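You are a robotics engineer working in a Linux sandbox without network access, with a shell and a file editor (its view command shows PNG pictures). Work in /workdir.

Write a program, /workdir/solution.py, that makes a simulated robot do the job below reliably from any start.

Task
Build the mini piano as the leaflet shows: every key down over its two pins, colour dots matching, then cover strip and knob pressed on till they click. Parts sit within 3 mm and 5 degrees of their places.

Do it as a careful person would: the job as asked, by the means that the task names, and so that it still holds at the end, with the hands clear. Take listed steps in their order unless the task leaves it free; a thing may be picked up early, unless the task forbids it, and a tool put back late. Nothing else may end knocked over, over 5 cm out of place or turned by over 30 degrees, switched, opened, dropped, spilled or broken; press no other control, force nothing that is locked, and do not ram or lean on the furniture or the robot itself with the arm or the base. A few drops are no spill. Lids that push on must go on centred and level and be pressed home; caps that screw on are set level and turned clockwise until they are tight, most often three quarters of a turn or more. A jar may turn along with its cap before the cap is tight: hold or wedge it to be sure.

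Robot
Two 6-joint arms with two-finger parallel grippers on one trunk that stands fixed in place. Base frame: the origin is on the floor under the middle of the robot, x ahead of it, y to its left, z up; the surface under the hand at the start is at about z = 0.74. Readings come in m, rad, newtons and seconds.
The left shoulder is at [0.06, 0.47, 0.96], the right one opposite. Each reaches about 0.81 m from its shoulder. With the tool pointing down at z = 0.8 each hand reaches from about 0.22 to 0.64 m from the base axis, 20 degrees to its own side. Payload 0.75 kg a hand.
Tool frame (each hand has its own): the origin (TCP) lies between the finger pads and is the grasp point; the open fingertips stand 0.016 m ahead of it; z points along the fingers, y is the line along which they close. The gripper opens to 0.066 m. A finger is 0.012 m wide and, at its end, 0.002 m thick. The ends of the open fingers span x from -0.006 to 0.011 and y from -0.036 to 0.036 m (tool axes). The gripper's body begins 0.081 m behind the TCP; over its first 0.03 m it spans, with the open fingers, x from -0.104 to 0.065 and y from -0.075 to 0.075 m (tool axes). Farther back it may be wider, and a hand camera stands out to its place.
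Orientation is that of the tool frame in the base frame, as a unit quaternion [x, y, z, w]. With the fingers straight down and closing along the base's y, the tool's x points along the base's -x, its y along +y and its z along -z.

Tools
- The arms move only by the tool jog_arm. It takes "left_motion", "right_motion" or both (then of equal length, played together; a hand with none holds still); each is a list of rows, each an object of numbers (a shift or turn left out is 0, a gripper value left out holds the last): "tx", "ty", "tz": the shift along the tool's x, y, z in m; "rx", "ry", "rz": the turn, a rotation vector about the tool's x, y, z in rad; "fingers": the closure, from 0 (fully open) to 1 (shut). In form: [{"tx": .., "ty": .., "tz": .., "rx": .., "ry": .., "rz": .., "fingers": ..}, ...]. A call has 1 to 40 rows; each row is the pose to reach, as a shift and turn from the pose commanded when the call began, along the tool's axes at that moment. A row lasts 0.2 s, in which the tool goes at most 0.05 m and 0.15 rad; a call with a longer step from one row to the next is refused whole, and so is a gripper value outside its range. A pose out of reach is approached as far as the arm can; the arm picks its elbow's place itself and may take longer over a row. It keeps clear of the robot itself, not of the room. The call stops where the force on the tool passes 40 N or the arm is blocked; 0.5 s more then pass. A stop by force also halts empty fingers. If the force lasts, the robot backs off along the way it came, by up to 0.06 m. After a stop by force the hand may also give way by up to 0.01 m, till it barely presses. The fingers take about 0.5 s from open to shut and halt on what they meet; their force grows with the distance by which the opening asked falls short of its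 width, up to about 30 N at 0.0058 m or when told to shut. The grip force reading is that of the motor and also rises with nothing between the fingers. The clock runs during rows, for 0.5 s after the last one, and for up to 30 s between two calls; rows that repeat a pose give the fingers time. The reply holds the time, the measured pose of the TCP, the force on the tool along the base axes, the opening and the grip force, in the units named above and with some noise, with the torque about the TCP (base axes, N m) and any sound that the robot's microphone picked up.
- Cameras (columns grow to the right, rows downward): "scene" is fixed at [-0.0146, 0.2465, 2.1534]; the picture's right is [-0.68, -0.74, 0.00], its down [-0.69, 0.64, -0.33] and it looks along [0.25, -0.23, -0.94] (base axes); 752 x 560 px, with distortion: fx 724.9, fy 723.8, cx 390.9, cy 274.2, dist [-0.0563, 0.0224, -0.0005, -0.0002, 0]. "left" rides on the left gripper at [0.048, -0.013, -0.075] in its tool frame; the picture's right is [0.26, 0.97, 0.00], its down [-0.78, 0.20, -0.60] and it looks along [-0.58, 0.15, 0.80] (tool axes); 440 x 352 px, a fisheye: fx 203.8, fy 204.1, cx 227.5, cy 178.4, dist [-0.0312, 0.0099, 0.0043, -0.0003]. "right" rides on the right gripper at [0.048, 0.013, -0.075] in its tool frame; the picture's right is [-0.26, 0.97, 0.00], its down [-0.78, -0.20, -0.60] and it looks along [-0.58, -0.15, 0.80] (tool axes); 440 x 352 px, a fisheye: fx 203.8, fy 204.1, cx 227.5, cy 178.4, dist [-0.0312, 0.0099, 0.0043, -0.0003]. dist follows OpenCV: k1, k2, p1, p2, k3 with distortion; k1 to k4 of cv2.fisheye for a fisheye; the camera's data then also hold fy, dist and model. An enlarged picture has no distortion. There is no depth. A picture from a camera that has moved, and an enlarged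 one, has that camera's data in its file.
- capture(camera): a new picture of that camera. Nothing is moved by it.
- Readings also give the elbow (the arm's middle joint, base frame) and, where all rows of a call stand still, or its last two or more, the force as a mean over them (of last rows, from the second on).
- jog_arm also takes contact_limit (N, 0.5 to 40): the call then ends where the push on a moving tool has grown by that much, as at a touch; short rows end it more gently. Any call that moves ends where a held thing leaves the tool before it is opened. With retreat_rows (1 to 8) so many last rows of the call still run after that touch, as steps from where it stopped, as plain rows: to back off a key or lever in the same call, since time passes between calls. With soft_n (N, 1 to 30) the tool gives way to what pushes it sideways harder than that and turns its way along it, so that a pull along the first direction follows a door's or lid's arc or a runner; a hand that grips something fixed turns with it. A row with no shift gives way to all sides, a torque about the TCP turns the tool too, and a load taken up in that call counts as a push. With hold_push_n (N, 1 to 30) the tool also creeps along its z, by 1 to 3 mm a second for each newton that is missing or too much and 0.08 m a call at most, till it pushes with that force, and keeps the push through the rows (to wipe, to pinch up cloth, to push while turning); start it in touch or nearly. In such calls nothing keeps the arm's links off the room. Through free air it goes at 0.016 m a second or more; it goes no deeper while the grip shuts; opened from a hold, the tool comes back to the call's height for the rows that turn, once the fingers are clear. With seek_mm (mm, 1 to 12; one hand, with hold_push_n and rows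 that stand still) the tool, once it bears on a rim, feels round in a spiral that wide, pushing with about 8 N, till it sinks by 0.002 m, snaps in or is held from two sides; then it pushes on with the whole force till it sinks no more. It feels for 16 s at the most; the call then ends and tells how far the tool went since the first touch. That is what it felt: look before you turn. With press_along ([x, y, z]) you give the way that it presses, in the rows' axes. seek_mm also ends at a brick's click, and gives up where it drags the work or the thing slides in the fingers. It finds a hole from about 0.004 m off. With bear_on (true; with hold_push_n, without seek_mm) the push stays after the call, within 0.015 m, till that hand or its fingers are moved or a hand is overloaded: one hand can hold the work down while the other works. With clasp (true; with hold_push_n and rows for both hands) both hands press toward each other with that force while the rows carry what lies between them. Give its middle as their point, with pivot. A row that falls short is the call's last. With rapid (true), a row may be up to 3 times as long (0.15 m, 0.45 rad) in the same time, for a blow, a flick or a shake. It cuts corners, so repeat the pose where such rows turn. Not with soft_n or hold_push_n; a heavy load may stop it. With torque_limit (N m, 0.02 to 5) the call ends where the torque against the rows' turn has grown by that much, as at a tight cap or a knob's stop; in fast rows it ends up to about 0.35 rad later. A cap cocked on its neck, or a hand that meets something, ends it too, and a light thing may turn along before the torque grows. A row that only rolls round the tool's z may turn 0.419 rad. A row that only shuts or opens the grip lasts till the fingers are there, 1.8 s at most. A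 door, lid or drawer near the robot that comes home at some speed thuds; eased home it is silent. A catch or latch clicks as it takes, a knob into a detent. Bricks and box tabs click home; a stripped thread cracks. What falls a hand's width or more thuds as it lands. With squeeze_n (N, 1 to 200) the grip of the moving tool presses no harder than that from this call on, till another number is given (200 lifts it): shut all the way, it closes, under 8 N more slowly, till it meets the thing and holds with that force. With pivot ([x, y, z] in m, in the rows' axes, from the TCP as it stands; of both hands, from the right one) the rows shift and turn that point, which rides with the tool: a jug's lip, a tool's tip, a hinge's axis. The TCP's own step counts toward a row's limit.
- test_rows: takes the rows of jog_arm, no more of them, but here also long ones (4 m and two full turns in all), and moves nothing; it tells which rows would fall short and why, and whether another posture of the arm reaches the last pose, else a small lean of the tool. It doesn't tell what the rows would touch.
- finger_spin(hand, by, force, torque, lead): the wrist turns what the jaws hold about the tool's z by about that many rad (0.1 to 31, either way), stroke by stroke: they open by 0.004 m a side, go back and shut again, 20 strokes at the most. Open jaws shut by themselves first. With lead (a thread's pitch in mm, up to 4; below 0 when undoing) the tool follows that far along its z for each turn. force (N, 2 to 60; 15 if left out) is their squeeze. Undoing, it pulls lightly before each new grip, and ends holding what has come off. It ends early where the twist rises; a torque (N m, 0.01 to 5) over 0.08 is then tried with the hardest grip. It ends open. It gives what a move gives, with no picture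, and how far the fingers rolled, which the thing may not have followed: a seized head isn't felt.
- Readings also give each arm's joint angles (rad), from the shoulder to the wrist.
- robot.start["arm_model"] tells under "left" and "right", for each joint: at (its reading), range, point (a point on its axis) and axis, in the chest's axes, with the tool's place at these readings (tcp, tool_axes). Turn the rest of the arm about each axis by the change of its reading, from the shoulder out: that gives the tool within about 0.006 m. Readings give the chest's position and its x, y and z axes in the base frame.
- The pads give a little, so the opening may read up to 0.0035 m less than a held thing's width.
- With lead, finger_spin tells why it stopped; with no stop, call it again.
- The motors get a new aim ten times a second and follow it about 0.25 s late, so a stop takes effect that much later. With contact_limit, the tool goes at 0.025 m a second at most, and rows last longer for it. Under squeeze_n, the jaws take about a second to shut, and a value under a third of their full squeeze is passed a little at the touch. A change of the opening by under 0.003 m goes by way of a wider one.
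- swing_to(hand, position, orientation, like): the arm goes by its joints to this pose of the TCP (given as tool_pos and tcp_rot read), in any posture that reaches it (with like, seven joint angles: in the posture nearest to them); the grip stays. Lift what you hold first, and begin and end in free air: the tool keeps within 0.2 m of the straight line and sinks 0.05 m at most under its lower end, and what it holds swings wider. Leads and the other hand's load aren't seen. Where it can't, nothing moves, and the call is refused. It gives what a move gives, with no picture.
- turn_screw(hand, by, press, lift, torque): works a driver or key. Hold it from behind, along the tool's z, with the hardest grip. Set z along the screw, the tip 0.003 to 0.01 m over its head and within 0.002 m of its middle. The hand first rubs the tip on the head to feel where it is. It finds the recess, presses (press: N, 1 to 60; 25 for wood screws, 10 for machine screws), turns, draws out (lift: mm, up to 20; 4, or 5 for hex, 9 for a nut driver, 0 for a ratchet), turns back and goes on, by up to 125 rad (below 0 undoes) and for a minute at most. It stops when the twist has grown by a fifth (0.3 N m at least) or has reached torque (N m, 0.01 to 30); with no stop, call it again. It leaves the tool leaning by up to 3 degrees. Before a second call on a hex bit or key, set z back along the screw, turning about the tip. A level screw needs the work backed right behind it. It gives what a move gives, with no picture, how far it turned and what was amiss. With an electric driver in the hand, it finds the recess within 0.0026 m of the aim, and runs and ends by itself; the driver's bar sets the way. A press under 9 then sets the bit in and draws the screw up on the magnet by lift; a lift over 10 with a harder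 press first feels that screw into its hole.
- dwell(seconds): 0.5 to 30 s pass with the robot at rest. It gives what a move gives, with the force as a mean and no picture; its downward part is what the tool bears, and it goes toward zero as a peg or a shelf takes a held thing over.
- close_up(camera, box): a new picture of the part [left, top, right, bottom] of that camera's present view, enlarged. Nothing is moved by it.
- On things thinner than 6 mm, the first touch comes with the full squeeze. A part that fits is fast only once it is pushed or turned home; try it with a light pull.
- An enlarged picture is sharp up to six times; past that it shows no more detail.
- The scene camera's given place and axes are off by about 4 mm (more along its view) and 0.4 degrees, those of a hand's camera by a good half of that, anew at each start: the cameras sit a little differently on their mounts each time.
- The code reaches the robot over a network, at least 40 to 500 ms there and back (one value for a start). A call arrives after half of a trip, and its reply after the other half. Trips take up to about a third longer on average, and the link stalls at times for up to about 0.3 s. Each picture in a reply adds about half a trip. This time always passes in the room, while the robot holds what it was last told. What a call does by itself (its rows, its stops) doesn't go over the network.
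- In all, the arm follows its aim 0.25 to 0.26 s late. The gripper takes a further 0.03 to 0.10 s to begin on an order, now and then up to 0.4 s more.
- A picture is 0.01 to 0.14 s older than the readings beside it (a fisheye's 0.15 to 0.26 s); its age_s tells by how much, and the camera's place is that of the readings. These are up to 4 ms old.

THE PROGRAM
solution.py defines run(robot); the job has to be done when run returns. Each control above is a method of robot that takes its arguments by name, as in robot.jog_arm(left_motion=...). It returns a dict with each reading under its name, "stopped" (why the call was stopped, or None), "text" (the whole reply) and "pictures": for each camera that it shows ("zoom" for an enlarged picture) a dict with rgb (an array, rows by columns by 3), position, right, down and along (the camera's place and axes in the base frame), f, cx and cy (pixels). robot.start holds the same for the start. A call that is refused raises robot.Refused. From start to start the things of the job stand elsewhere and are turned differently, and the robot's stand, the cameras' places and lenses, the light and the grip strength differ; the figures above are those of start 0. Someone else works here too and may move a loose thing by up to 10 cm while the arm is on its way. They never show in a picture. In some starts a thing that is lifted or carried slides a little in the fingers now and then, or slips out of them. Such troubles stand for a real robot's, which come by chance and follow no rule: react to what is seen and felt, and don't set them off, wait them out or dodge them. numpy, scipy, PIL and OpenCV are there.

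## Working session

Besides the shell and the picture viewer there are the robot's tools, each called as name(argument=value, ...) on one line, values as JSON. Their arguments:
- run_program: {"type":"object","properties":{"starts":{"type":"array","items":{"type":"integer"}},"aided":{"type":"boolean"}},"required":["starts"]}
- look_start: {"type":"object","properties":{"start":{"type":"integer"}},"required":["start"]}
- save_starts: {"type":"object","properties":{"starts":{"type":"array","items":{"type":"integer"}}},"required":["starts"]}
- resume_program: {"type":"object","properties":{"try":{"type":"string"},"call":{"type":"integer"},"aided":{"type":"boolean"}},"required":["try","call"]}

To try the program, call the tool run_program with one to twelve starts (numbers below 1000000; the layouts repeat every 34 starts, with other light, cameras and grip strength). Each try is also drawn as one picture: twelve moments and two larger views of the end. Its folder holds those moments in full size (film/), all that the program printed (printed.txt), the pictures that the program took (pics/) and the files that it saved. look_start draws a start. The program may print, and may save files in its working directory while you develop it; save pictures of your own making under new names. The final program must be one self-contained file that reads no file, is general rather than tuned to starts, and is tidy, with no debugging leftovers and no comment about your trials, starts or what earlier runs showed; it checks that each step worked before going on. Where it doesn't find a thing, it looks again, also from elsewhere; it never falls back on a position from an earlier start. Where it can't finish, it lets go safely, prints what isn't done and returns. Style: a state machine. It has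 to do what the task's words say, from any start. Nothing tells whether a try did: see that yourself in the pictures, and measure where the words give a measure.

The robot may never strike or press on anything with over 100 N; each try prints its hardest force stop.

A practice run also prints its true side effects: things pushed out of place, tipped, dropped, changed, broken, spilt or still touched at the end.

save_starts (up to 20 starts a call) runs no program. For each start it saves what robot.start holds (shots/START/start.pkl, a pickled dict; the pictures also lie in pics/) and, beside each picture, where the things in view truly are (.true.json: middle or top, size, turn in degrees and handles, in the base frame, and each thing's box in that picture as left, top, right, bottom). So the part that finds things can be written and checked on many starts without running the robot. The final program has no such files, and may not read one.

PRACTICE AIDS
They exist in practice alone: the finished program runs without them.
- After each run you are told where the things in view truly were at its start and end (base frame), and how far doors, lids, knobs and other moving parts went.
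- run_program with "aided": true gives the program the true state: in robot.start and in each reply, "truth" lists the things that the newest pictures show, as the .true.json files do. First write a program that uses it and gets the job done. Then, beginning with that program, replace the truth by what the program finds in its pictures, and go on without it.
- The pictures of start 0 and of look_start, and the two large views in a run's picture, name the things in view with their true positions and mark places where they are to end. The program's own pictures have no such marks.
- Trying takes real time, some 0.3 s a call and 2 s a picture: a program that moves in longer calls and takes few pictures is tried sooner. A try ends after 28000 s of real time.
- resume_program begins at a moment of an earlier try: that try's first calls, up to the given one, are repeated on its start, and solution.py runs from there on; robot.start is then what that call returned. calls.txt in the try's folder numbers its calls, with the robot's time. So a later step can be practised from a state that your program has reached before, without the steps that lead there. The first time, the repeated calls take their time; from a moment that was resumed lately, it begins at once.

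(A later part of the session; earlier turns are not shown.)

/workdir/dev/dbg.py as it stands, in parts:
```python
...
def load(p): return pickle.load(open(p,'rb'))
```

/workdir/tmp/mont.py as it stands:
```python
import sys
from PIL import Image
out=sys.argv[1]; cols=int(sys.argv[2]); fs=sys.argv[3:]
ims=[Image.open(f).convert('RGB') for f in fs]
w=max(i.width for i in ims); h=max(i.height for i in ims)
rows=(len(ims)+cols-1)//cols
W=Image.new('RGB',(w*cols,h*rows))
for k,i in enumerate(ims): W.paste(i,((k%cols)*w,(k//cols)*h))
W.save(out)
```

```bash
cd /workdir && cat src/60_planner.py src/65_survey.py; cat tails/rec.py tails/aid.py tails/c1.py; cat dev/dbg.py dev/layouts.py
```

```text
# ---------------------------------------------------------------- choosing arms, grips and spots

FRAME_MIDDLE = np.array([-56.5, 15.0, 20.0]) * MM
FRAME_BLOCKS = [(-137, 24, -112, 142, 0, 36), (-137, 24, 95, 142, 0, 46), (-137, 24, -112, -95, 0, 46),
                (-3, 3, -96, 96, 0, 42), (1, 7, 101, 107, 0, 56), (1, 7, -107, -101, 0, 56), (-92, -86, 116, 122, 0, 57)]
BASE_PLATE_X, BASE_PLATE_HEIGHT = 0.178, 0.07
HOVER = 0.06
FINGER_PLAY = 0.012


def hand_points(opening):
    """Points on the outside of the hand, from between its fingertips."""
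    half = opening / 2 / MM
    points = [(x * (5 + 0.33 * up), side * (half + out * (2 + 0.48 * up)), -up)
              for up in (0, 8, 18, 32, 48, 66) for x in (-1, 0, 1) for side in (-1, 1) for out in (0, 1)]
    points += [(x, y, -90) for x in (-25, 30) for y in (-75, -38, 0, 38, 75)]
    points += [(x, y, z) for x, z in ((60, -88), (-60, -105), (-105, -110), (-119, -137), (-79, -162))
               for y in (-25, 0, 25)]
    return np.array(points + rectangle(-50, 50, -50, 50, -200)) * MM


def cells(xy):
    index = np.clip(np.round((xy[..., :2] - MAP_CORNER) / CELL).astype(int), 0, np.array(MAP_SIZE) - 1)
    return index[..., 0], index[..., 1]


def footprint(corners):
    mask = np.zeros(MAP_SIZE, np.uint8)
    cv2.fillConvexPoly(mask, cv2.convexHull(np.stack(cells(corners)[::-1], -1).astype(np.int32)), 1)
    return mask > 0


def grown(image, by):
    size = 2 * round(by / CELL) + 1
    return cv2.dilate(image.astype(np.float32), cv2.getStructuringElement(cv2.MORPH_ELLIPSE, (size, size)))


def clearance(heights, T, points):
    """How far the lowest of the points, at each pose, stays over a map of heights."""
    points = apply(T, points)
    return (points[..., 2] - TABLE_Z - heights[cells(points)]).min(-1)


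class Bench:
    """What is known of the table: the frame, the parts, what else stands up, and where it is bare."""

    def __init__(self):
        self.parts = make_parts()
        self.frame, self.frame_shape = None, frame_shape()
        self.fixed = np.where(MAP_XY[..., 0] < BASE_PLATE_X - 5 * MM, BASE_PLATE_HEIGHT, 0.0)
        self.bare = np.zeros(MAP_SIZE, bool)
        self.false_spots = []

    def frame_corners(self):
        return apply(self.frame, np.array(sum(box(*FRAME_BLOCKS[0]), [])) * MM)

    def missing(self):
        return [part for part in self.parts if not part.placed]

    def due(self):
        """The parts of the leaflet's next step."""
        return [part for part in self.missing() if part.step == self.missing()[0].step]

    def heights(self, without=None, frame=True, margin=2.5 * MM):
        things = [apply(part.pose, part.corners) for part in self.missing()
                  if part is not without and part.pose is not None]
        if frame and self.frame is not None:
            things += [apply(self.frame, np.array(sum(box(*block), [])) * MM) for block in FRAME_BLOCKS]
            things += [apply(self.frame @ part.seat, part.corners) for part in self.parts if part.placed]
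        heights = self.fixed
        for corners in things:
            heights = np.maximum(heights, footprint(corners) * (corners[:, 2].max() - TABLE_Z))
        return grown(heights, margin)


def strain(arm, T):
    """How awkward it is for an arm to come down to poses; infinite where it cannot."""
    low, high = arm.solve(T), arm.solve(shift(z=HOVER) @ T)
    over = lambda value, easy, span: np.maximum(0, (value - easy) / span) ** 2
    cost = over(-high[..., 2], -0.95, 0.4) + over(-low[..., 4], -0.55, 0.3) + over(np.abs(low[..., 5]), 2.75, 0.25)
    return np.where(arm.allows(low, 1) & arm.allows(high, 1), cost, np.inf)


def grip_costs(arm, part, where, grips, heights):
    """For each of the part's poses and each grip: the least cost over its symmetries, and the tip's pose."""
    T = where[..., None, None, :, :] @ part.turns @ grips[:, None]
    cost = strain(arm, T) + 2 * grips[:, None, 0, 2] ** 2
    able = np.isfinite(cost)
    room = clearance(heights, T[able], hand_points(part.width + FINGER_PLAY))
    cost[able] += np.where(room > 2 * MM, np.maximum(0, 1 - room / (6 * MM)), np.inf)
    best = cost.argmin(-1)[..., None]
    return np.take_along_axis(cost, best, -1)[..., 0], np.take_along_axis(T, best[..., None, None], -3)[..., 0, :, :]


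class Plan:
    """An arm takes a part with its tip at `take` and brings it to `goal`: its seat, or a spot on the table."""

    def __init__(self, cost, arm, part, take, put, to_seat):
        self.cost, self.arm, self.part, self.to_seat = cost, arm, part, to_seat
        self.grip = inverse(part.pose) @ take
        self.goal = put @ inverse(self.grip)


def seat_costs(bench, arm, part):
    cost, T = grip_costs(arm, part, bench.frame @ part.seat, part.grips, bench.heights(part, frame=False))
    from_front = isinstance(part, BlackKey) & (part.grips[:, 0, 0] < 0)
    return 2 * cost + 0.7 * from_front, T


def direct_plans(bench, arms, part):
    for arm in arms:
        take_cost, take = grip_costs(arm, part, part.pose, part.grips, bench.heights(part))
        put_cost, put = seat_costs(bench, arm, part)
        best = np.argmin(take_cost + put_cost)
        yield Plan(take_cost[best] + put_cost[best], arm, part, take[best], put[best], True)


def free_spots(bench, part):
    """Poses on the bare table that the part fits into, and a cost for the tight ones."""
    free = (bench.bare | footprint(apply(part.pose, part.corners))) & (bench.heights(part, margin=0) == 0)
    room = cv2.distanceTransform(free.astype(np.uint8), cv2.DIST_L2, 5) * CELL
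    yaws = np.arange(24 // min(len(part.turns), 24)) * np.pi / 12
    spots = upright(*grid(np.arange(0.21, 0.6, 0.0125), np.arange(-0.45, 0.25, 0.0125), yaws).T)
    ends = (part.length - part.width) / 2 + 4 * MM
    axis = np.linspace(-ends, ends, 9)[:, None] * (1, 0, 0)
    room = room[cells(apply(spots, axis))].min(-1) - part.width / 2
    fits = room > 9 * MM
    return spots[fits] @ shift(*-part.middle[:2]), np.maximum(0, 2 - room[fits] / (10 * MM))


def relay_plans(bench, arms, part):
    """Plans that set the part down where one of the arms can then take it to its seat."""
    spots, onward = free_spots(bench, part)
    heights = bench.heights(part)
    onward += np.min([(grip_costs(arm, part, spots, part.grips, heights)[0] + seat_costs(bench, arm, part)[0])
                      .min(-1) for arm in arms], 0)
    spots, onward = spots[np.isfinite(onward)], onward[np.isfinite(onward)]
    for arm in arms:
        take_cost, take = grip_costs(arm, part, part.pose, part.spare_grips, heights)
        able = np.isfinite(take_cost)
        if able.any() and len(spots):
            put_cost, put = grip_costs(arm, part, spots, part.spare_grips[able], heights)
            way = np.linalg.norm(put[..., :3, 3] - take[able, :3, 3], axis=-1)
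            cost = 3 + onward[:, None] + put_cost + take_cost[able] + way
            spot, grip = np.unravel_index(cost.argmin(), cost.shape)
            yield Plan(cost[spot, grip], arm, part, take[able][grip], put[spot, grip], False)


def best_plan(bench, arms, part):
    plans = list(direct_plans(bench, arms, part))
    if min(plan.cost for plan in plans) > 3:
        plans += relay_plans(bench, arms, part)
    best = min(plans, key=lambda plan: plan.cost)
    return best if np.isfinite(best.cost) else None
# ---------------------------------------------------------------- taking stock of the table

HALF_TURNS = np.arange(24) * np.pi / 24
FRAME_PATTERN = ([(-78, 78, 81, 126), (-78, 78, -126, -111), (72, 80, -110, 80)], [(-55, 30, -95, 65)],
                 [(-78, 78, 140, 150), (-78, 78, -150, -140), (94, 104, -120, 120)])
ON_TABLE = (0.005, 0.005, 0.001, 0.004, 0.004, 0.05)
FLIP = pose(about(2, np.pi))


def level(T):
    return upright(*T[:2, 3], yaw_of(T))


class Survey:
    """Finds things in one picture. `enlarge`, if given, makes a closer picture of a box of it."""

    def __init__(self, bench, view, camera, covers, enlarge=None):
        self.bench, self.view, self.camera, self.covers, self.enlarge = bench, view, camera, covers, enlarge
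        self.top = TopView(view, camera, 15 * MM, covers)

    def closer(self, point):
        """The best picture to be had of a point, and that camera's pose."""
        if self.enlarge is None:
            return self.view, self.camera
        local = apply(inverse(self.camera), point)
        half = np.array([0.26, 0.195]) * self.view.f[0] / np.linalg.norm(local)
        middle = np.clip(self.view.pixels(local), half, self.view.size - 1 - half)
        view = self.enlarge(np.r_[middle - half, middle + half].round().astype(int).tolist())
        return view, view.T

    def measure(self, view, camera, shape, poses, span=12 * MM):
        """The share and the pose of the best fit near any of the poses."""
        to_here = inverse(self.camera) @ camera
        covers = [planes @ to_here for planes in self.covers]
        fit = best_of(search(view, shape, inverse(camera) @ T, (span, span, 0, 0, 0, 0.1), ON_TABLE, covers)
                      for T in poses)
        return fit.share, level(camera @ fit.T)

    def find_frame(self):
        red = TopView(self.view, self.camera, 40 * MM, self.covers).red()
        for spot in islice(peaks(red, FRAME_PATTERN, np.arange(48) * np.pi / 24, 0.25, (100, 100)), 3):
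            share, T = self.measure(*self.closer(spot[:3, 3]), self.bench.frame_shape,
                                    [spot @ shift(*-FRAME_MIDDLE[:2])], 0.015)
            if share > 0.45:
                self.bench.frame = T
                return True
        return False

    def map_surroundings(self):
        """Enters the walls round the table, and the leaflet that leans back on it."""
        top, bench = self.top, self.bench
        disc = lambda size: cv2.getStructuringElement(cv2.MORPH_ELLIPSE, (round(size / CELL) | 1,) * 2)
        bare = cv2.morphologyEx((top.bare & (MAP_XY[..., 0] > 0.25)).astype(np.uint8), cv2.MORPH_OPEN, disc(0.02))
        count, labels = cv2.connectedComponents(bare)
        near = np.linalg.norm(MAP_XY - bench.frame[:2, 3], axis=-1) < 0.35
        table = MAP_XY[np.isin(labels, np.nonzero(np.bincount(labels[near & (bare > 0)], minlength=count) > 500))]
        walls = (MAP_XY < (0, table[:, 1].min())).any(-1) | (MAP_XY > table.max(0) + (0, 0.2)).any(-1)
        paper = ((top.light > 0.3) & (top.tint < 0.25) & top.seen & ~walls).astype(np.uint8)
        paper = cv2.morphologyEx(paper, cv2.MORPH_OPEN, disc(0.004))
        paper = cv2.morphologyEx(cv2.morphologyEx(paper, cv2.MORPH_CLOSE, disc(0.02)) | (~top.bare & (grown(paper, 0.04) > 0) & top.seen),
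                                 cv2.MORPH_OPEN, disc(0.1))
        paper[grown(footprint(bench.frame_corners()), 0.04) > 0] = 0
        slope = np.minimum(0.26, 1.6 * CELL * np.cumsum(paper, 0)) * paper
        bench.fixed = np.maximum(bench.fixed, np.maximum(walls * 1.0, slope))

    def candidates(self, feature, pattern, yaws, least, apart, most):
        """Likely spots that lie in the open, and not where a part is already known to be."""
        bench = self.bench
        shut = (bench.fixed > BASE_PLATE_HEIGHT) | footprint(bench.frame_corners())
        border = grid(np.linspace(-1, 1, 9), (-1, 1), [0]) * (pattern[0][0][1], pattern[1][0][3], 0) * MM
        for spot in islice(peaks(feature * ~shut, pattern, yaws, least, apart), 3 * most):
            known = [apply(part.pose, part.middle) for part in bench.missing() if part.pose is not None]
            if (self.top.bare[cells(apply(spot, border))].mean() > 0.35
                    and all(np.hypot(*(point - spot[:3, 3])[:2]) > 0.022 for point in known + bench.false_spots)):
                yield spot

    def find_white_keys(self, wanted):
        top = self.top
        feature = np.maximum(top.white() * top.ramp(-top.tint, -0.4, -0.25), top.ramp(top.tint, 0.2, 0.4) * (1 - top.red()))
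        found = []
        for spot in self.candidates(feature, bar_pattern(126, 11, 14), HALF_TURNS, 0.4, (100, 16), 8):
            view, camera = self.closer(spot[:3, 3])
            index, dot = read_dot(view, inverse(camera) @ spot)
            for key in [key for key in wanted if key.index == index]:
                T = spot @ shift(*dot[:2]) @ (FLIP if dot[0] > 0 else np.eye(4)) @ place_mm(109, -head_offset(index), 0)
                found.append((*self.measure(view, camera, key.shape, [T], 6 * MM), key))
        for share, T, key in sorted(found, key=lambda item: item[0]):
            if share > 0.55:
                key.pose = T

    def find_alike(self, wanted, feature, pattern, yaws, least, apart, poses, least_share):
        """Gives the best places found to parts of one kind, from left to right."""
        part, found = wanted[0], []
        for spot in self.candidates(feature, pattern, yaws, least, apart, len(wanted) + 1):
            found.append(self.measure(*self.closer(spot[:3, 3]), part.shape,
                                      [spot @ turn @ shift(*-part.middle[:2]) for turn in poses]))
        found = sorted((item for item in found if item[0] > least_share), key=lambda item: -item[0])[:len(wanted)]
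        for part, (_, T) in zip(wanted, sorted(found, key=lambda item: -item[1][1, 3])):
            part.pose = T

    def find_parts(self):
        top, same = self.top, [np.eye(4)]
        self.bench.bare[top.seen] = top.bare[top.seen]
        unknown = lambda kind: [part for part in self.bench.missing() if isinstance(part, kind) and part.pose is None]
        if unknown(WhiteKey):
            self.find_white_keys(unknown(WhiteKey))
        if unknown(Cover):
            self.find_alike(unknown(Cover), top.red(), bar_pattern(216, 30, 14), HALF_TURNS, 0.3, (150, 40), same, 0.5)
        if unknown(Knob):
            self.find_alike(unknown(Knob), top.white(), bar_pattern(9, 9, 8), [0], 0.3, (20, 20), same, 0.55)
        if unknown(BlackKey):
            self.find_alike(unknown(BlackKey), top.dark(), bar_pattern(88, 12, 14), HALF_TURNS, 0.12, (75, 20),
                            same + [FLIP], 0.5)
import pickle,time
np.set_printoptions(precision=1,suppress=True,linewidth=200)
class Rec:
    def __init__(s,robot): s.robot=robot;s.log=[];s.start=robot.start;s.Refused=robot.Refused
    def __getattr__(s,n):
        def f(**k):
            r=getattr(s.robot,n)(**k); s.log.append((n,k,r)); return r
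        return f
    def save(s,name='log.pkl'): pickle.dump((s.start,s.log),open(name,'wb'))
def run(robot):
    robot=Rec(robot)
    try: test(robot)
    except Exception:
        import traceback; print(''.join(traceback.format_exc().splitlines(True)[-7:]))
    robot.save()
def truth_pose(t):
    yaw=np.radians(t['yaw']+90);n=t['name']
    T=upright(t['centre'][0],t['centre'][1],yaw)
    if n=='piano frame': return T@shift(.0565,-.015)
    if n.startswith('black'): return T@shift(.035)
    if 'dot' in n: return T@shift(.0555,-head_offset(list(DOTS).index(n.split('-')[0]))*MM)
    if n.startswith('cover'): return T@pose(about(2,np.pi/2))
    return T
FITS=[]
_init=Fit.__init__
def _logged(s,view,shape,T,covers=(),*a,**k):
    _init(s,view,shape,T,covers,*a,**k)
    if hasattr(s,'uv'): FITS.append((getattr(view,'index',-1),s.uv.astype(np.float32),s.matched,s.T,s.share))
Fit.__init__=_logged
_look=Arm.look
def _look2(s):
    v=_look(s);v.index=len(s.robot.log)-1;return v
Arm.look=_look2
def _save(s,name='log.pkl'): pickle.dump((s.start,s.log),open(name,'wb'));pickle.dump(FITS,open('fits.pkl','wb'))
Rec.save=_save
def test(robot):
    A=Arm(robot,'right');L=Arm(robot,'left');A.settle_command();L.settle_command()
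    L.move(hand_down((.3,.48,1.0),np.pi),exact=False);A.move(hand_down((.3,-.48,1.0),np.pi),exact=False)
    v=View(robot.capture(camera='scene')['pictures']['scene']);B=Bench()
    cov=[p@v.T for a in (A,L) for p in a.link_solids()]
    S=Survey(B,v,v.T,cov,lambda box:View(robot.close_up(camera='scene',box=box)['pictures']['zoom']))
    A.look();L.look()
    if S.find_frame(): S.map_surroundings();S.find_parts()
    print('missing',[p.name for p in B.parts if p.pose is None])
    if B.frame[0,3]>.44: return
    A.move(hand_down((.27,-.3,.95),np.pi/2))
    for name,yaw,roll in (('y+',np.pi/2,0),('y-',-np.pi/2,0),('y+r',np.pi/2,.3),('x-',np.pi,0)):
        for op in (.056,0):
            out=[]
            for x in np.arange(.25,.15,-.01):
                T=hand_down((x,-.15,.752),yaw);T[:3,:3]=about(1,roll)@T[:3,:3];rows=[dict(zip(ROW_NAMES,twist_between(A.shoulder@forward(A.command),U@inverse(TCP_TO_TIP)).tolist()),fingers=1-op/.066) for U in (shift(z=.1)@T,T)]
                out.append(robot.test_rows(right_motion=rows)['text'])
                if out[-1]!=out[0]: break
            open('probe.txt','a').write('%s %s %.2f %s\n'%(name,op,x,out[-1][:400]))
    A.move(hand_down((.33,-.3,.86),np.pi,.4));A.look();A.move(hand_down((.36,-.3,.84),.2,-.5));A.look();A.move(hand_down((.33,-.3,.95),.2,0))
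import sys,pickle; sys.path.insert(0,'/workdir/dev')
from lib import *
np.set_printoptions(precision=1,suppress=True,linewidth=200)
def draw(view,fits=(),scale=2,gain=.7,covers=()):
    im=(255*(view.rgb/255)**gain).astype(np.uint8)
    if covers:
        g=grid(np.linspace(-1.2,1.2,300),np.linspace(-1,1,250));a=np.linalg.norm(g,axis=1,keepdims=True)+1e-9;P=np.c_[g/a*np.sin(a),np.cos(a)]*.3
        uv=view.pixels(P[hidden(P,np.zeros(3),covers)]);uv=uv[view.shows(uv)].round().astype(int);im[uv[:,1],uv[:,0],2]=160
    im=cv2.resize(im,None,fx=scale,fy=scale,interpolation=cv2.INTER_CUBIC)
    for f,col in zip(fits,[(0,255,255),(0,255,0),(255,255,0)]*9):
        if not hasattr(f,'uv'): continue
        for u,ok in zip(f.uv,f.matched): cv2.circle(im,tuple(np.round(((u+.5)*scale-.5)*8).astype(int)),8,col if ok else (255,0,255),-1,cv2.LINE_AA,3)
    return im
def save(path,rgb): cv2.imwrite(path,np.ascontiguousarray(rgb[:,:,::-1]))
def tile(ims,cols):
    ims=list(ims);ims+=[0*ims[0]]*(-len(ims)%cols);return np.vstack([np.hstack(ims[i:i+cols]) for i in range(0,len(ims),cols)])
def load(p): return pickle.load(open(p,'rb'))
import json
from dbg import *
exec(open('/workdir/tails/aid.py').read().split('FITS')[0])
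def things(s):
    tr=[]
    for cam in ('scene','left','right'):
        for t in json.load(open('/workdir/shots/%d/pics/000_%s.true.json'%(s,cam)))['things']:
            if not any(t['name']==u['name'] and t['centre']==u['centre'] for u in tr): tr.append(t)
    return tr
def bench_of(s):
    tr=things(s);B=Bench();f=[t for t in tr if 'frame' in t['name']]
    if f: B.frame=truth_pose(f[0])
    else:
        st=load('/workdir/shots/%d/start.pkl'%s);v=View(st['pictures']['scene']);red=TopView(v,v.T,.046);red=red.red()
        k=(stamp([(-78,78,81,126),(-78,78,-126,-111),(72,80,-110,80)],0));sc=cv2.filter2D(red,-1,k)
        c=max([(x,y) for x in (.363,.413,.463) for y in (-.082,-.132,-.182,-.232)],key=lambda c:grown(sc,.008)[cells(np.array(c))]);B.frame=upright(c[0]+.0565,c[1]-.015,0)
    bl=sorted([t for t in tr if t['name'].startswith('black')],key=lambda t:-t['centre'][1])
    for p in B.parts:
        m=[bl.pop(0)] if p.step==0 and bl else [t for t in tr if t['name'].split('-')[0].replace('volume ','').split()[0]==p.name.split()[0] and p.step]
        p.pose=truth_pose(m[0]) if m else None
    cx,cy=B.frame[:2,3]-(.0565,-.015);X,Y=np.moveaxis(MAP_XY,-1,0)
    B.fixed=np.maximum(B.fixed,(Y<cy-.55)*1.);B.fixed=np.maximum(B.fixed,np.clip((X-cx-.225)*1.6,0,.26)*(abs(Y-cy)<.24))
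    B.bare=(B.fixed==0)&(Y<.3)
    return B
class Fake:
    def __init__(s,st): s.start=st
```

```bash
cd /workdir && cat tails/t2.py tails/t3.py; cat tmp/show.py tmp/plan4.py tmp/det3.py
```

```text
def idx(A): return '[%d]'%(len(A.robot.log)-1)
def calibrate(A,F,FS):
    for k,(yaw,lean) in enumerate([(np.pi,0),(np.pi/2,0),(-.2,.3),(-np.pi/2,-.1)]):
        c=apply(F,[-.056,.015,0]);h=np.array([np.cos(yaw),np.sin(yaw),0])
        A.move(hand_down(c+h*(.02-lean*.12)+[0,0,.16],yaw,lean));v=A.look()
        if k==0:
            f=Fit(v,fingertip_shape(A.opening),inverse(A.mount),spread=[.004]*3+[.002]*3,reaches=(9,6,4,2.5,2));print('fingers',twist_between(inverse(A.mount),f.T)*1e3,f.share);A.mount=inverse(f.T)
        T=inverse(A.camera())@F;cov=A.finger_solids()
        mid=unit(apply(T,[-.056,.015,.02]));a=unit(np.cross(mid,[0,1,0]));b=np.cross(mid,a);g=np.arange(-32,33,2.5)/204
        R=Rotation.from_rotvec(grid(g,g,np.arange(-3,4)*.035)@np.array([a,b,mid])).as_matrix()
        T=best_guess(v,FS,T,pose(R)@T,cov);f=Fit(v,FS,T,cov,reaches=(8,5,3,2,2))
        print(idx(A),'frame',twist_between(F,A.camera()@f.T)*1e3,round(f.share,2));A.calibrate(f,F)
    print('errors',A.errors*1e3)
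def locate(A,p,span=0):
    v=A.look();C=inverse(A.camera());T=C@p.pose;cov=A.finger_solids()
    if span:
        g=np.arange(-span,span+1e-4,.0015);G=grid(g,g,np.arange(-2,3)*.03);mid=shift(*p.shape.edges['point'].mean(0)[:2])
        T=best_guess(v,p.shape,T,T@mid@upright(*G.T,0)@inverse(mid),cov)
    f=Fit(v,p.shape,T,cov,spread=[.005,.005,.002,.006,.006,.05]);new=A.camera()@f.T
    print(idx(A),'locate',twist_between(p.pose,new)*1e3,round(f.share,2));p.pose=new
def in_hand(A,p,v,spread=(.002,.001,.002,.02,.03,.02)):
    f=Fit(v,p.shape,inverse(A.mount)@p.held,A.finger_solids(),spread=spread);new=A.mount@f.T
    d=twist_between(p.held,new)*1e3;p.held=new;return f,d
def pick(A,p,grip):
    A.set_fingers(.066)
    A.move(shift(z=.06)@p.pose@grip);locate(A,p,.012)
    clear=p.height-grip[2,3]+.008
    A.move(shift(z=clear)@p.pose@grip,opening=min(.066,p.width+.02));locate(A,p)
    A.move(p.pose@grip,pace=.006);locate(A,p);print('  at grip',twist_between(grip,inverse(p.pose)@A.tip())*1e3)
    p.held=inverse(A.tip())@p.pose
    A.set_fingers(0,squeeze_n=SQ);print('  opening',A.opening,A.reply[A.side+'_grip_force'],A.reply['stopped'])
    A.move(shift(z=.05)@A.tip(),pace=.012);f,d=in_hand(A,p,A.look());print(idx(A),'held',d,round(f.share,2),A.opening)
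def raised(A,z):
    T=A.tip();T[2,3]=max(T[2,3],z);A.move(T,exact=False)
def measure(A,p,S):
    v=A.look();f,d=in_hand(A,p,v)
    g=Fit(v,S.shape,inverse(A.camera())@S.F,A.finger_solids()+p.shape.solids_at(f.T),spread=[.002]*3+[.01]*3);F=A.camera()@g.T
    e=(apply(inverse(p.seat)@inverse(F)@A.tip()@p.held,p.holes)-p.holes)*1e3
    print(idx(A),'err',e.ravel(),'slip',d,round(f.share,2),'F',twist_between(S.F,F)*1e3,round(g.share,2),g.count);S.F=F;return e
def place(A,p,S,heights):
    for h in heights:
        for k in range(3):
            A.move(S.F@shift(z=h*MM)@p.seat@inverse(p.held),pace=.04 if h>40 else .005,free=h>20);e=measure(A,p,S)
            if h>40 or h==heights[-1] or abs(e[:,:2]).max()<.7: break
    A.set_fingers(p.width+.005);A.move(shift(z=.03)@A.tip(),pace=.008);A.set_fingers(.066)
    v=A.look();g=Fit(v,S.shape,inverse(A.camera())@S.F,A.finger_solids()+p.shape.solids_at(inverse(A.camera())@S.F@p.seat),spread=[.002]*3+[.01]*3)
    f=Fit(v,p.shape,g.T@p.seat,A.finger_solids()+S.shape.solids_at(g.T),spread=[.002,.002,.004,.03,.05,.02])
    print(idx(A),'SEATED',p.name,twist_between(g.T@p.seat,f.T)*1e3,round(f.share,2),round(g.share,2));S.shape=S.shape.join(p.shape,p.seat,.3)
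SQ=20
def test(robot):
    A=Arm(robot,'right');L=Arm(robot,'left');A.settle_command();L.settle_command()
    L.move(hand_down((.3,.45,1.0),np.pi),exact=False);A.move(hand_down((.3,-.62,1.0),np.pi),exact=False)
    tr=robot.start['truth'];P=make_parts()
    class S: F=truth_pose([t for t in tr if t['name']=='piano frame'][0]);shape=frame_shape()
    calibrate(A,S.F,S.shape)
    near=lambda x,y:truth_pose(min(tr,key=lambda t:np.hypot(t['centre'][0]-x,t['centre'][1]-y)))
    for p,xy,yaw,lean in ((P[0],(.378,-.544),np.pi,-.1),(P[1],(.42,-.336),0,.3),(P[6],(.525,-.488),np.pi,-.1),(P[12],(.31,-.352),0,.3)):
        p.pose=near(*xy);black=p.name[0]=='b' and p.width<.015
        grip=hand_down((-.045 if black else -.094,0 if black else p.holes[1,1],.009+.0052*abs(lean)),yaw,lean)
        raised(A,.86);pick(A,p,grip);raised(A,.86);place(A,p,S,(60,27,13,2) if black else (60,31,18.5,9))
    raised(A,.9)
def idx(A): return '[%d]'%(len(A.robot.log)-1)
def calibrate(A,F,FS):
    for k,(yaw,lean) in enumerate([(np.pi,0),(np.pi/2,0),(-.2,.3),(-np.pi/2,-.1)]):
        c=apply(F,[-.056,.015,0]);h=np.array([np.cos(yaw),np.sin(yaw),0])
        A.move(hand_down(c+h*(.02-lean*.12)+[0,0,.16],yaw,lean));v=A.look()
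        if k==0:
            f=Fit(v,fingertip_shape(A.opening),inverse(A.mount),spread=[.004]*3+[.002]*3,reaches=(9,6,4,2.5,2));print('fingers',twist_between(inverse(A.mount),f.T)*1e3,f.share);A.mount=inverse(f.T)
        T=inverse(A.camera())@F;cov=A.finger_solids()
        mid=unit(apply(T,[-.056,.015,.02]));a=unit(np.cross(mid,[0,1,0]));b=np.cross(mid,a);g=np.arange(-32,33,2.5)/204
        R=Rotation.from_rotvec(grid(g,g,np.arange(-3,4)*.035)@np.array([a,b,mid])).as_matrix()
        T=best_guess(v,FS,T,pose(R)@T,cov);f=Fit(v,FS,T,cov,reaches=(8,5,3,2,2))
        print(idx(A),'frame',twist_between(F,A.camera()@f.T)*1e3,round(f.share,2));A.calibrate(f,F)
    print('errors',A.errors*1e3)
def locate(A,p,span=0):
    v=A.look();C=inverse(A.camera());T=C@p.pose;cov=A.finger_solids()
    if span:
        g=np.arange(-span,span+1e-4,.0015);G=grid(g,g,np.arange(-2,3)*.03);mid=shift(*p.shape.edges['point'].mean(0)[:2])
        T=best_guess(v,p.shape,T,T@mid@upright(*G.T,0)@inverse(mid),cov)
    f=Fit(v,p.shape,T,cov,spread=[.005,.005,.002,.006,.006,.05]);new=A.camera()@f.T
    print(idx(A),'locate',twist_between(p.pose,new)*1e3,round(f.share,2));p.pose=new
def in_hand(A,p,v,spread=(.002,.001,.002,.02,.03,.02)):
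    f=Fit(v,p.shape,inverse(A.mount)@p.held,A.finger_solids(),spread=spread);new=A.mount@f.T
    d=twist_between(p.held,new)*1e3;p.held=new;return f,d
def pick(A,p,grip):
    A.set_fingers(.066)
    A.move(shift(z=.06)@p.pose@grip);locate(A,p,.012)
    clear=p.height-grip[2,3]+.008
    A.move(shift(z=clear)@p.pose@grip,opening=min(.066,p.width+.02));locate(A,p)
    A.move(p.pose@grip,pace=.006);locate(A,p);print('  at grip',twist_between(grip,inverse(p.pose)@A.tip())*1e3)
    p.held=inverse(A.tip())@p.pose
    A.set_fingers(0,squeeze_n=SQ);print('  opening',A.opening,A.reply[A.side+'_grip_force'],A.reply['stopped'])
    A.move(shift(z=.05)@A.tip(),pace=.012);f,d=in_hand(A,p,A.look());print(idx(A),'held',d,round(f.share,2),A.opening)
def raised(A,z):
    T=A.tip();T[2,3]=max(T[2,3],z);A.move(T,exact=False)
def measure(A,p,S):
    v=A.look();f,d=in_hand(A,p,v)
    g=Fit(v,S.shape,inverse(A.camera())@S.F,A.finger_solids()+p.shape.solids_at(f.T),spread=[.002]*3+[.01]*3);F=A.camera()@g.T
    e=(apply(inverse(p.seat)@inverse(F)@A.tip()@p.held,p.holes)-p.holes)*1e3
    print(idx(A),'err',e.ravel(),'slip',d,round(f.share,2),'F',twist_between(S.F,F)*1e3,round(g.share,2),g.count);S.F=F;return e
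def place(A,p,S,heights):
    for h in heights:
        for k in range(3):
            A.move(S.F@shift(z=h*MM)@p.seat@inverse(p.held),pace=.04 if h>40 else .005,free=h>20);e=measure(A,p,S)
            if h>40 or h==heights[-1] or abs(e[:,:2]).max()<.7: break
    A.set_fingers(p.width+.005);A.move(shift(z=.03)@A.tip(),pace=.008);A.set_fingers(.066)
    v=A.look();g=Fit(v,S.shape,inverse(A.camera())@S.F,A.finger_solids()+p.shape.solids_at(inverse(A.camera())@S.F@p.seat),spread=[.002]*3+[.01]*3)
    f=Fit(v,p.shape,g.T@p.seat,A.finger_solids()+S.shape.solids_at(g.T),spread=[.002,.002,.004,.03,.05,.02])
    print(idx(A),'SEATED',p.name,twist_between(g.T@p.seat,f.T)*1e3,round(f.share,2),round(g.share,2));S.shape=S.shape.join(p.shape,p.seat,.3)
SQ=20
def test(robot):
    A=Arm(robot,'right');L=Arm(robot,'left');A.settle_command();L.settle_command()
    L.move(hand_down((.3,.45,1.0),np.pi),exact=False);A.move(hand_down((.3,-.62,1.0),np.pi),exact=False)
    tr=robot.start['truth'];P=make_parts()
    class S: F=truth_pose([t for t in tr if t['name']=='piano frame'][0]);shape=frame_shape()
    calibrate(A,S.F,S.shape)
    near=lambda x,y:truth_pose(min(tr,key=lambda t:np.hypot(t['centre'][0]-x,t['centre'][1]-y)))
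    def say(w):
        t=A.reply['text'];print('  ',w,A.reply['stopped'],A.reply['right_wrist_force'],[l for l in t.split('\n') if not l.startswith(('left','right','chest','t:','truth'))])
    for p,name,grip in ((P[13],'cover',hand_down((0,0,.0105),-np.pi/2,0)),(P[14],'volume',hand_down((0,0,.008),np.pi,-.42))):
        p.pose=truth_pose([t for t in tr if t['name'].startswith(name)][0])
        if name=='volume': p.pose=upright(*p.pose[:2,3],.36)
        raised(A,.86);pick(A,p,grip);raised(A,.86)
        if name=='volume': p.seat=p.seat@pose(about(2,.87))
        for h in (40,15,15,5,0,-2,-4,-6,-9,-12):
            ok=A.move_joints(A.solve(S.F@shift(z=h*MM)@p.seat@inverse(p.held)),pace=.04 if h>30 else .004,free=h>12);say(h);e=measure(A,p,S)
            if not ok or 'snap' in A.reply['text']: break
        for h in (2,5,9,14,3,0,-3,-6):
            ok=A.move_joints(A.solve(S.F@shift(z=h*MM)@p.seat@inverse(p.held)),pace=.004,free=False);say(h);e=measure(A,p,S)
        A.set_fingers(.066);A.move(shift(z=.04)@A.tip(),pace=.008);say('up');A.look()
    raised(A,.9)
import sys; sys.path.insert(0,'/workdir/dev')
from dbg import *
import glob
d=glob.glob('/workdir/runs/%s*'%sys.argv[1])[0];st,log=load(d+'/log.pkl');F=load(d+'/fits.pkl');cols=int(sys.argv[2]);scale=float(sys.argv[3]);ims=[]
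for a in sys.argv[4:]:
    i=int(a.strip('r'));v=View(list(log[i][2]['pictures'].values())[0]);fs=[]
    for k,uv,m,T,sh in F:
        if k==i and 'r' not in a: fs.append(type('f',(),dict(uv=uv,matched=m)))
    im=draw(v,fs[-3:],scale);cv2.putText(im,a,(4,18),0,.6,(255,255,0),2);ims.append(im)
save('/workdir/tmp/a.png',tile(ims,cols))
import sys,time; sys.path.insert(0,'/workdir/dev')
from layouts import *
for s in range(34):
    B=bench_of(s);R=Fake(load('shots/%d/start.pkl'%s));arms=[Arm(R,'left'),Arm(R,'right')];out=[]
    for p in B.parts:
        if p.pose is None: p.placed=True;continue
        H=B.heights(p);c=[grip_costs(a,p,p.pose,p.spare_grips,H)[0] for a in arms];n=sum(np.isfinite(x).sum() for x in c)
        if n<2:
            o=p.name[:3]+':'
            off=abs(p.spare_grips[:,0,3]-p.middle[0])*1e3
            for skews in ([0],[-.25,.25],[-.45,.45]):
                for roll in np.arange(0,.7,.07):
                    ok=0
                    for r in (roll,-roll):
                        for k in skews:
                            G=p.spare_grips.copy();G[:,:3,:3]=about(2,k)@about(0,r)@G[:,:3,:3];G[:,2,3]+=roll*.004
                            ok=ok|sum(np.isfinite(grip_costs(a,p,p.pose,G,H)[0]) for a in arms)
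                    if np.sum(ok>0)>=2: o+=' r%.2f(o%.0f l%.1f)'%(roll,off[ok>0].min(),abs(p.spare_grips[ok>0,0,2]).min());break
                else: o+=' NONE'
            out.append(o)
        p.placed=True
    if out: print(s,' | '.join(out))
import sys,time; sys.path.insert(0,'/workdir/dev')
from layouts import *
ims=[]
for s in map(int,sys.argv[1:]):
    st,log=load('runs/016_start%d/log.pkl'%s);R=Fake(st);arms=[Arm(R,'left'),Arm(R,'right')]
    i=[k for k,l in enumerate(log) if l[0]=='capture'][0];[a.read(log[i-1][2]) for a in arms]
    v=View(log[i][2]['pictures']['scene']);B=Bench();t0=time.time();Z=[(np.array(l[1]['box']),l[2]['pictures']['zoom']) for l in log if l[0]=='close_up']
    def enlarge(box):
        b,z=min(Z,key=lambda z:abs(z[0]-box).sum());return View(z) if abs(b-box).max()<45 else v
    S=Survey(B,v,v.T,[p@v.T for a in arms for p in a.link_solids()],enlarge);Tr=bench_of(s);M=[];om=S.measure
    def measure(view,camera,shape,poses,*a):
        r=om(view,camera,shape,poses,*a);c=apply(r[1],shape.edges['point'].mean(0));q=min([q for q in Tr.parts if q.pose is not None],key=lambda q:np.linalg.norm(apply(q.pose,q.middle)-c))
        d=np.linalg.norm(apply(q.pose,q.middle)-c);M.append('%s%.2f'%(q.name[:3] if d<.035 else 'X%d:'%len(shape.edges),r[0]));return r
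    S.measure=measure;ok=S.find_frame();S.map_surroundings();S.find_parts()
    print(s,twist_between(Tr.frame,B.frame)[[0,1,5]]*1e3,' '.join(M),'%.0fs'%(time.time()-t0))
    print('   ',' '.join(p.name[:3]+('-' if p.pose is None else '%.0f'%min([np.abs(apply(p.pose@u,p.corners)-apply(q.pose,p.corners)).max()*1e3 for q in Tr.parts for u in p.turns if q.name==p.name and q.pose is not None]+[999])) for p in B.parts))
    uv=v.pixels(apply(inverse(v.T),np.dstack([MAP_XY,np.full(MAP_SIZE,.755)])));im=sample(v.rgb,uv);im[~S.top.seen]//=3;im[...,2][S.top.bare]=200;H=B.heights(margin=0)
    for lv in (.005,.1,.5): cv2.drawContours(im,cv2.findContours((H>lv).astype(np.uint8),1,1)[0],-1,(0,255,0),1)
    ims.append(im[::-1,::-1][:,20:570])
save('tmp/a.png',tile(ims,3))
```

View /workdir/start0/pics/000_scene.png

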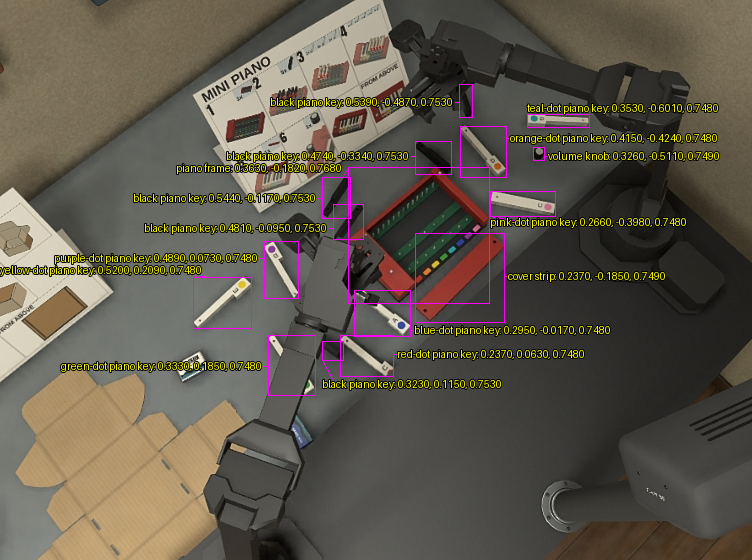

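View /workdir/tmp/a.png

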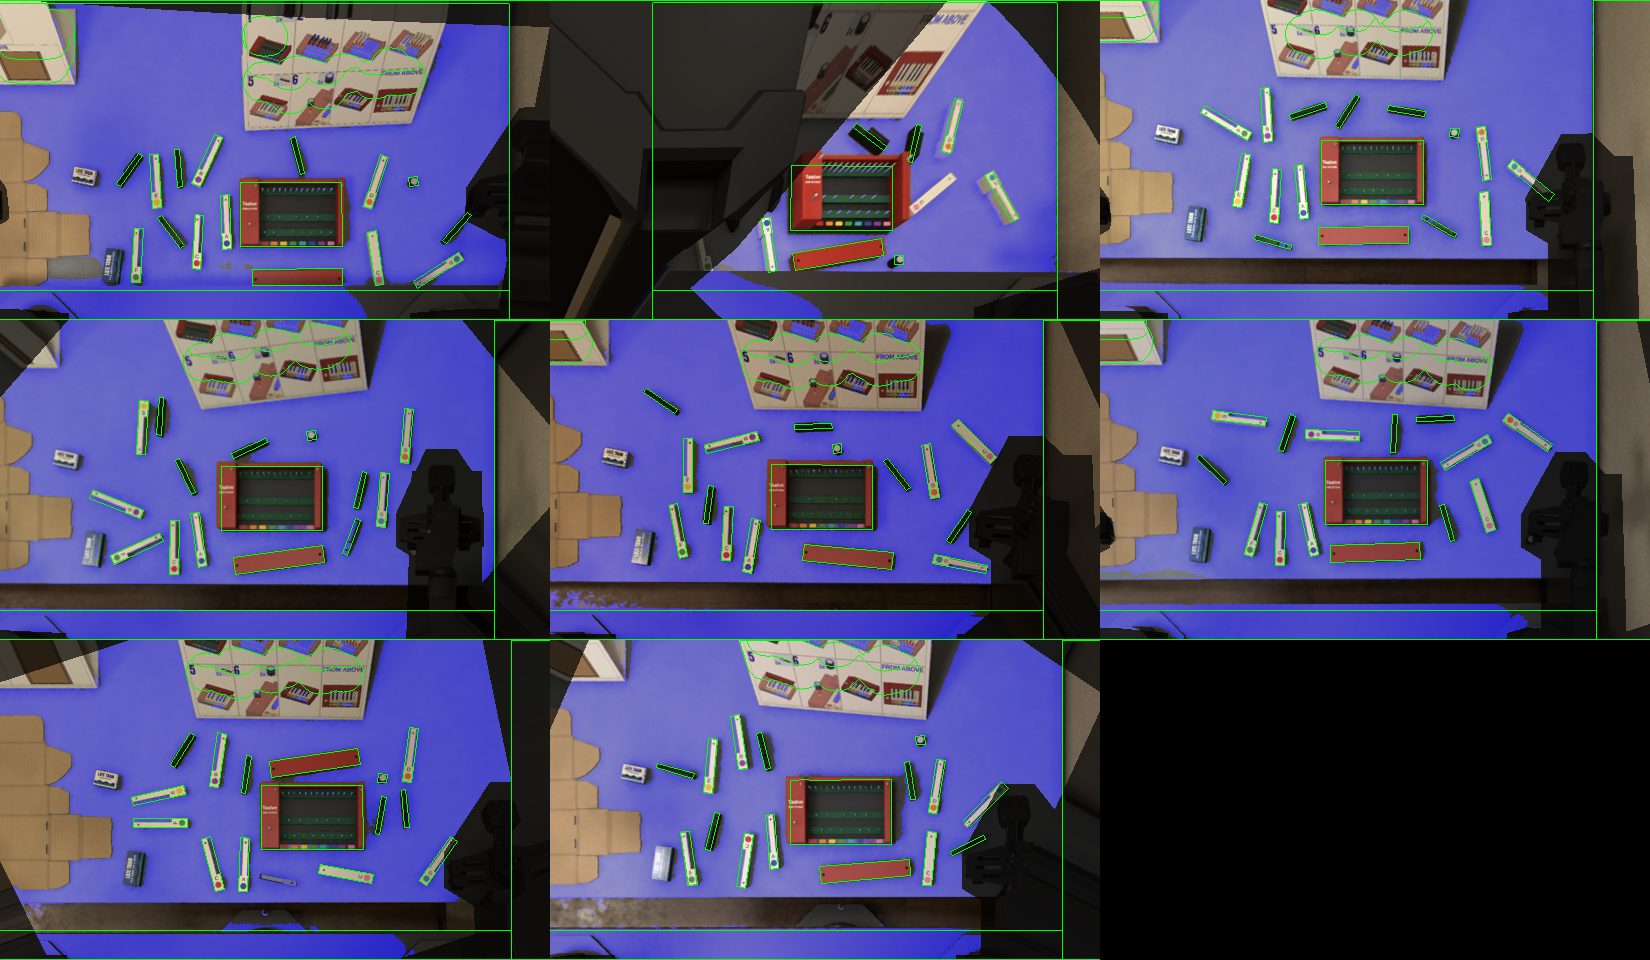

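```bash
cd /workdir && cut -c1-330 runs/016_start24/probe.txt | head -4; python3 tmp/mont.py tmp/b.png 2 runs/016_start24/pics/089_right.png runs/016_start24/pics/092_right.png; grep -rhi "short\|left the\|slip\|stopped" runs/*/calls.txt | cut -c1-260 | sed 's/[0-9.]\+/N/g' | sort | uniq -c | sort -rn | head; python3 - <<'E'
import pickle,glob,collections,re
c=collections.Counter()
for f in glob.glob('/workdir/runs/*/log.pkl'):
    try: st,log=pickle.load(open(f,'rb'))
    except Exception as e: continue
    for l in log:
        r=l[2] if len(l)>2 else None
        if isinstance(r,dict) and 'text' in r and l[0]!='test_rows':
            for line in r['text'].split('\n'):
                if not line.startswith(('left_','right_','chest','t:','truth')): c[re.sub(r'-?[0-9.]+','N',line)[:230]]+=1
for k,v in c.most_common(25): print(v,k)
E
```

```text
y+ 0.056 0.23 right hand would fall short: row 2 (row 2: the arm would meet the robot's body; short by 0.043 m and 0.0 rad; no clear posture reaches the last pose from here; it does with the tool turned by [0.0, 0.262, 0.0] rad about the base axes)
y+ 0 0.23 right hand would fall short: row 2 (row 2: the arm would meet the robot's body; short by 0.043 m and 0.0 rad; no clear posture reaches the last pose from here; it does with the tool turned by [0.0, 0.262, 0.0] rad about the base axes)
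y- 0.056 0.23 right hand would fall short: row 2 (row 2: the arm would meet the robot's body; short by 0.043 m and 0.0 rad; no clear posture reaches the last pose from here; it does with the tool turned by [-0.192, 0.192, 0.0] rad about the base axes)
y- 0 0.23 right hand would fall short: row 2 (row 2: the arm would meet the robot's body; short by 0.043 m and 0.0 rad; no clear posture reaches the last pose from here; it does with the tool turned by [-0.192, 0.192, 0.0] rad about the base axes)
542 right joints allow a turn about the tool's z of: [N, N]
335 N times; it has an f, cx and cy of its own
239 taken
172 stops so far: N, the hardest at N N
48 left joints allow a turn about the tool's z of: [N, N]
3 heard: snap
1 stopped (right hand): the force on the tool passed its limit at N N (the readings are from after the stop); the commanded pose is now the measured one
1 right hand out of reach, approached as far as the arm can: row N (row N: the arm is stretched; short by N m and N rad)
1 stopped in row N (right hand): the force on the tool passed its limit at N N (the readings are from after the stop); the commanded pose is now the measured one
```

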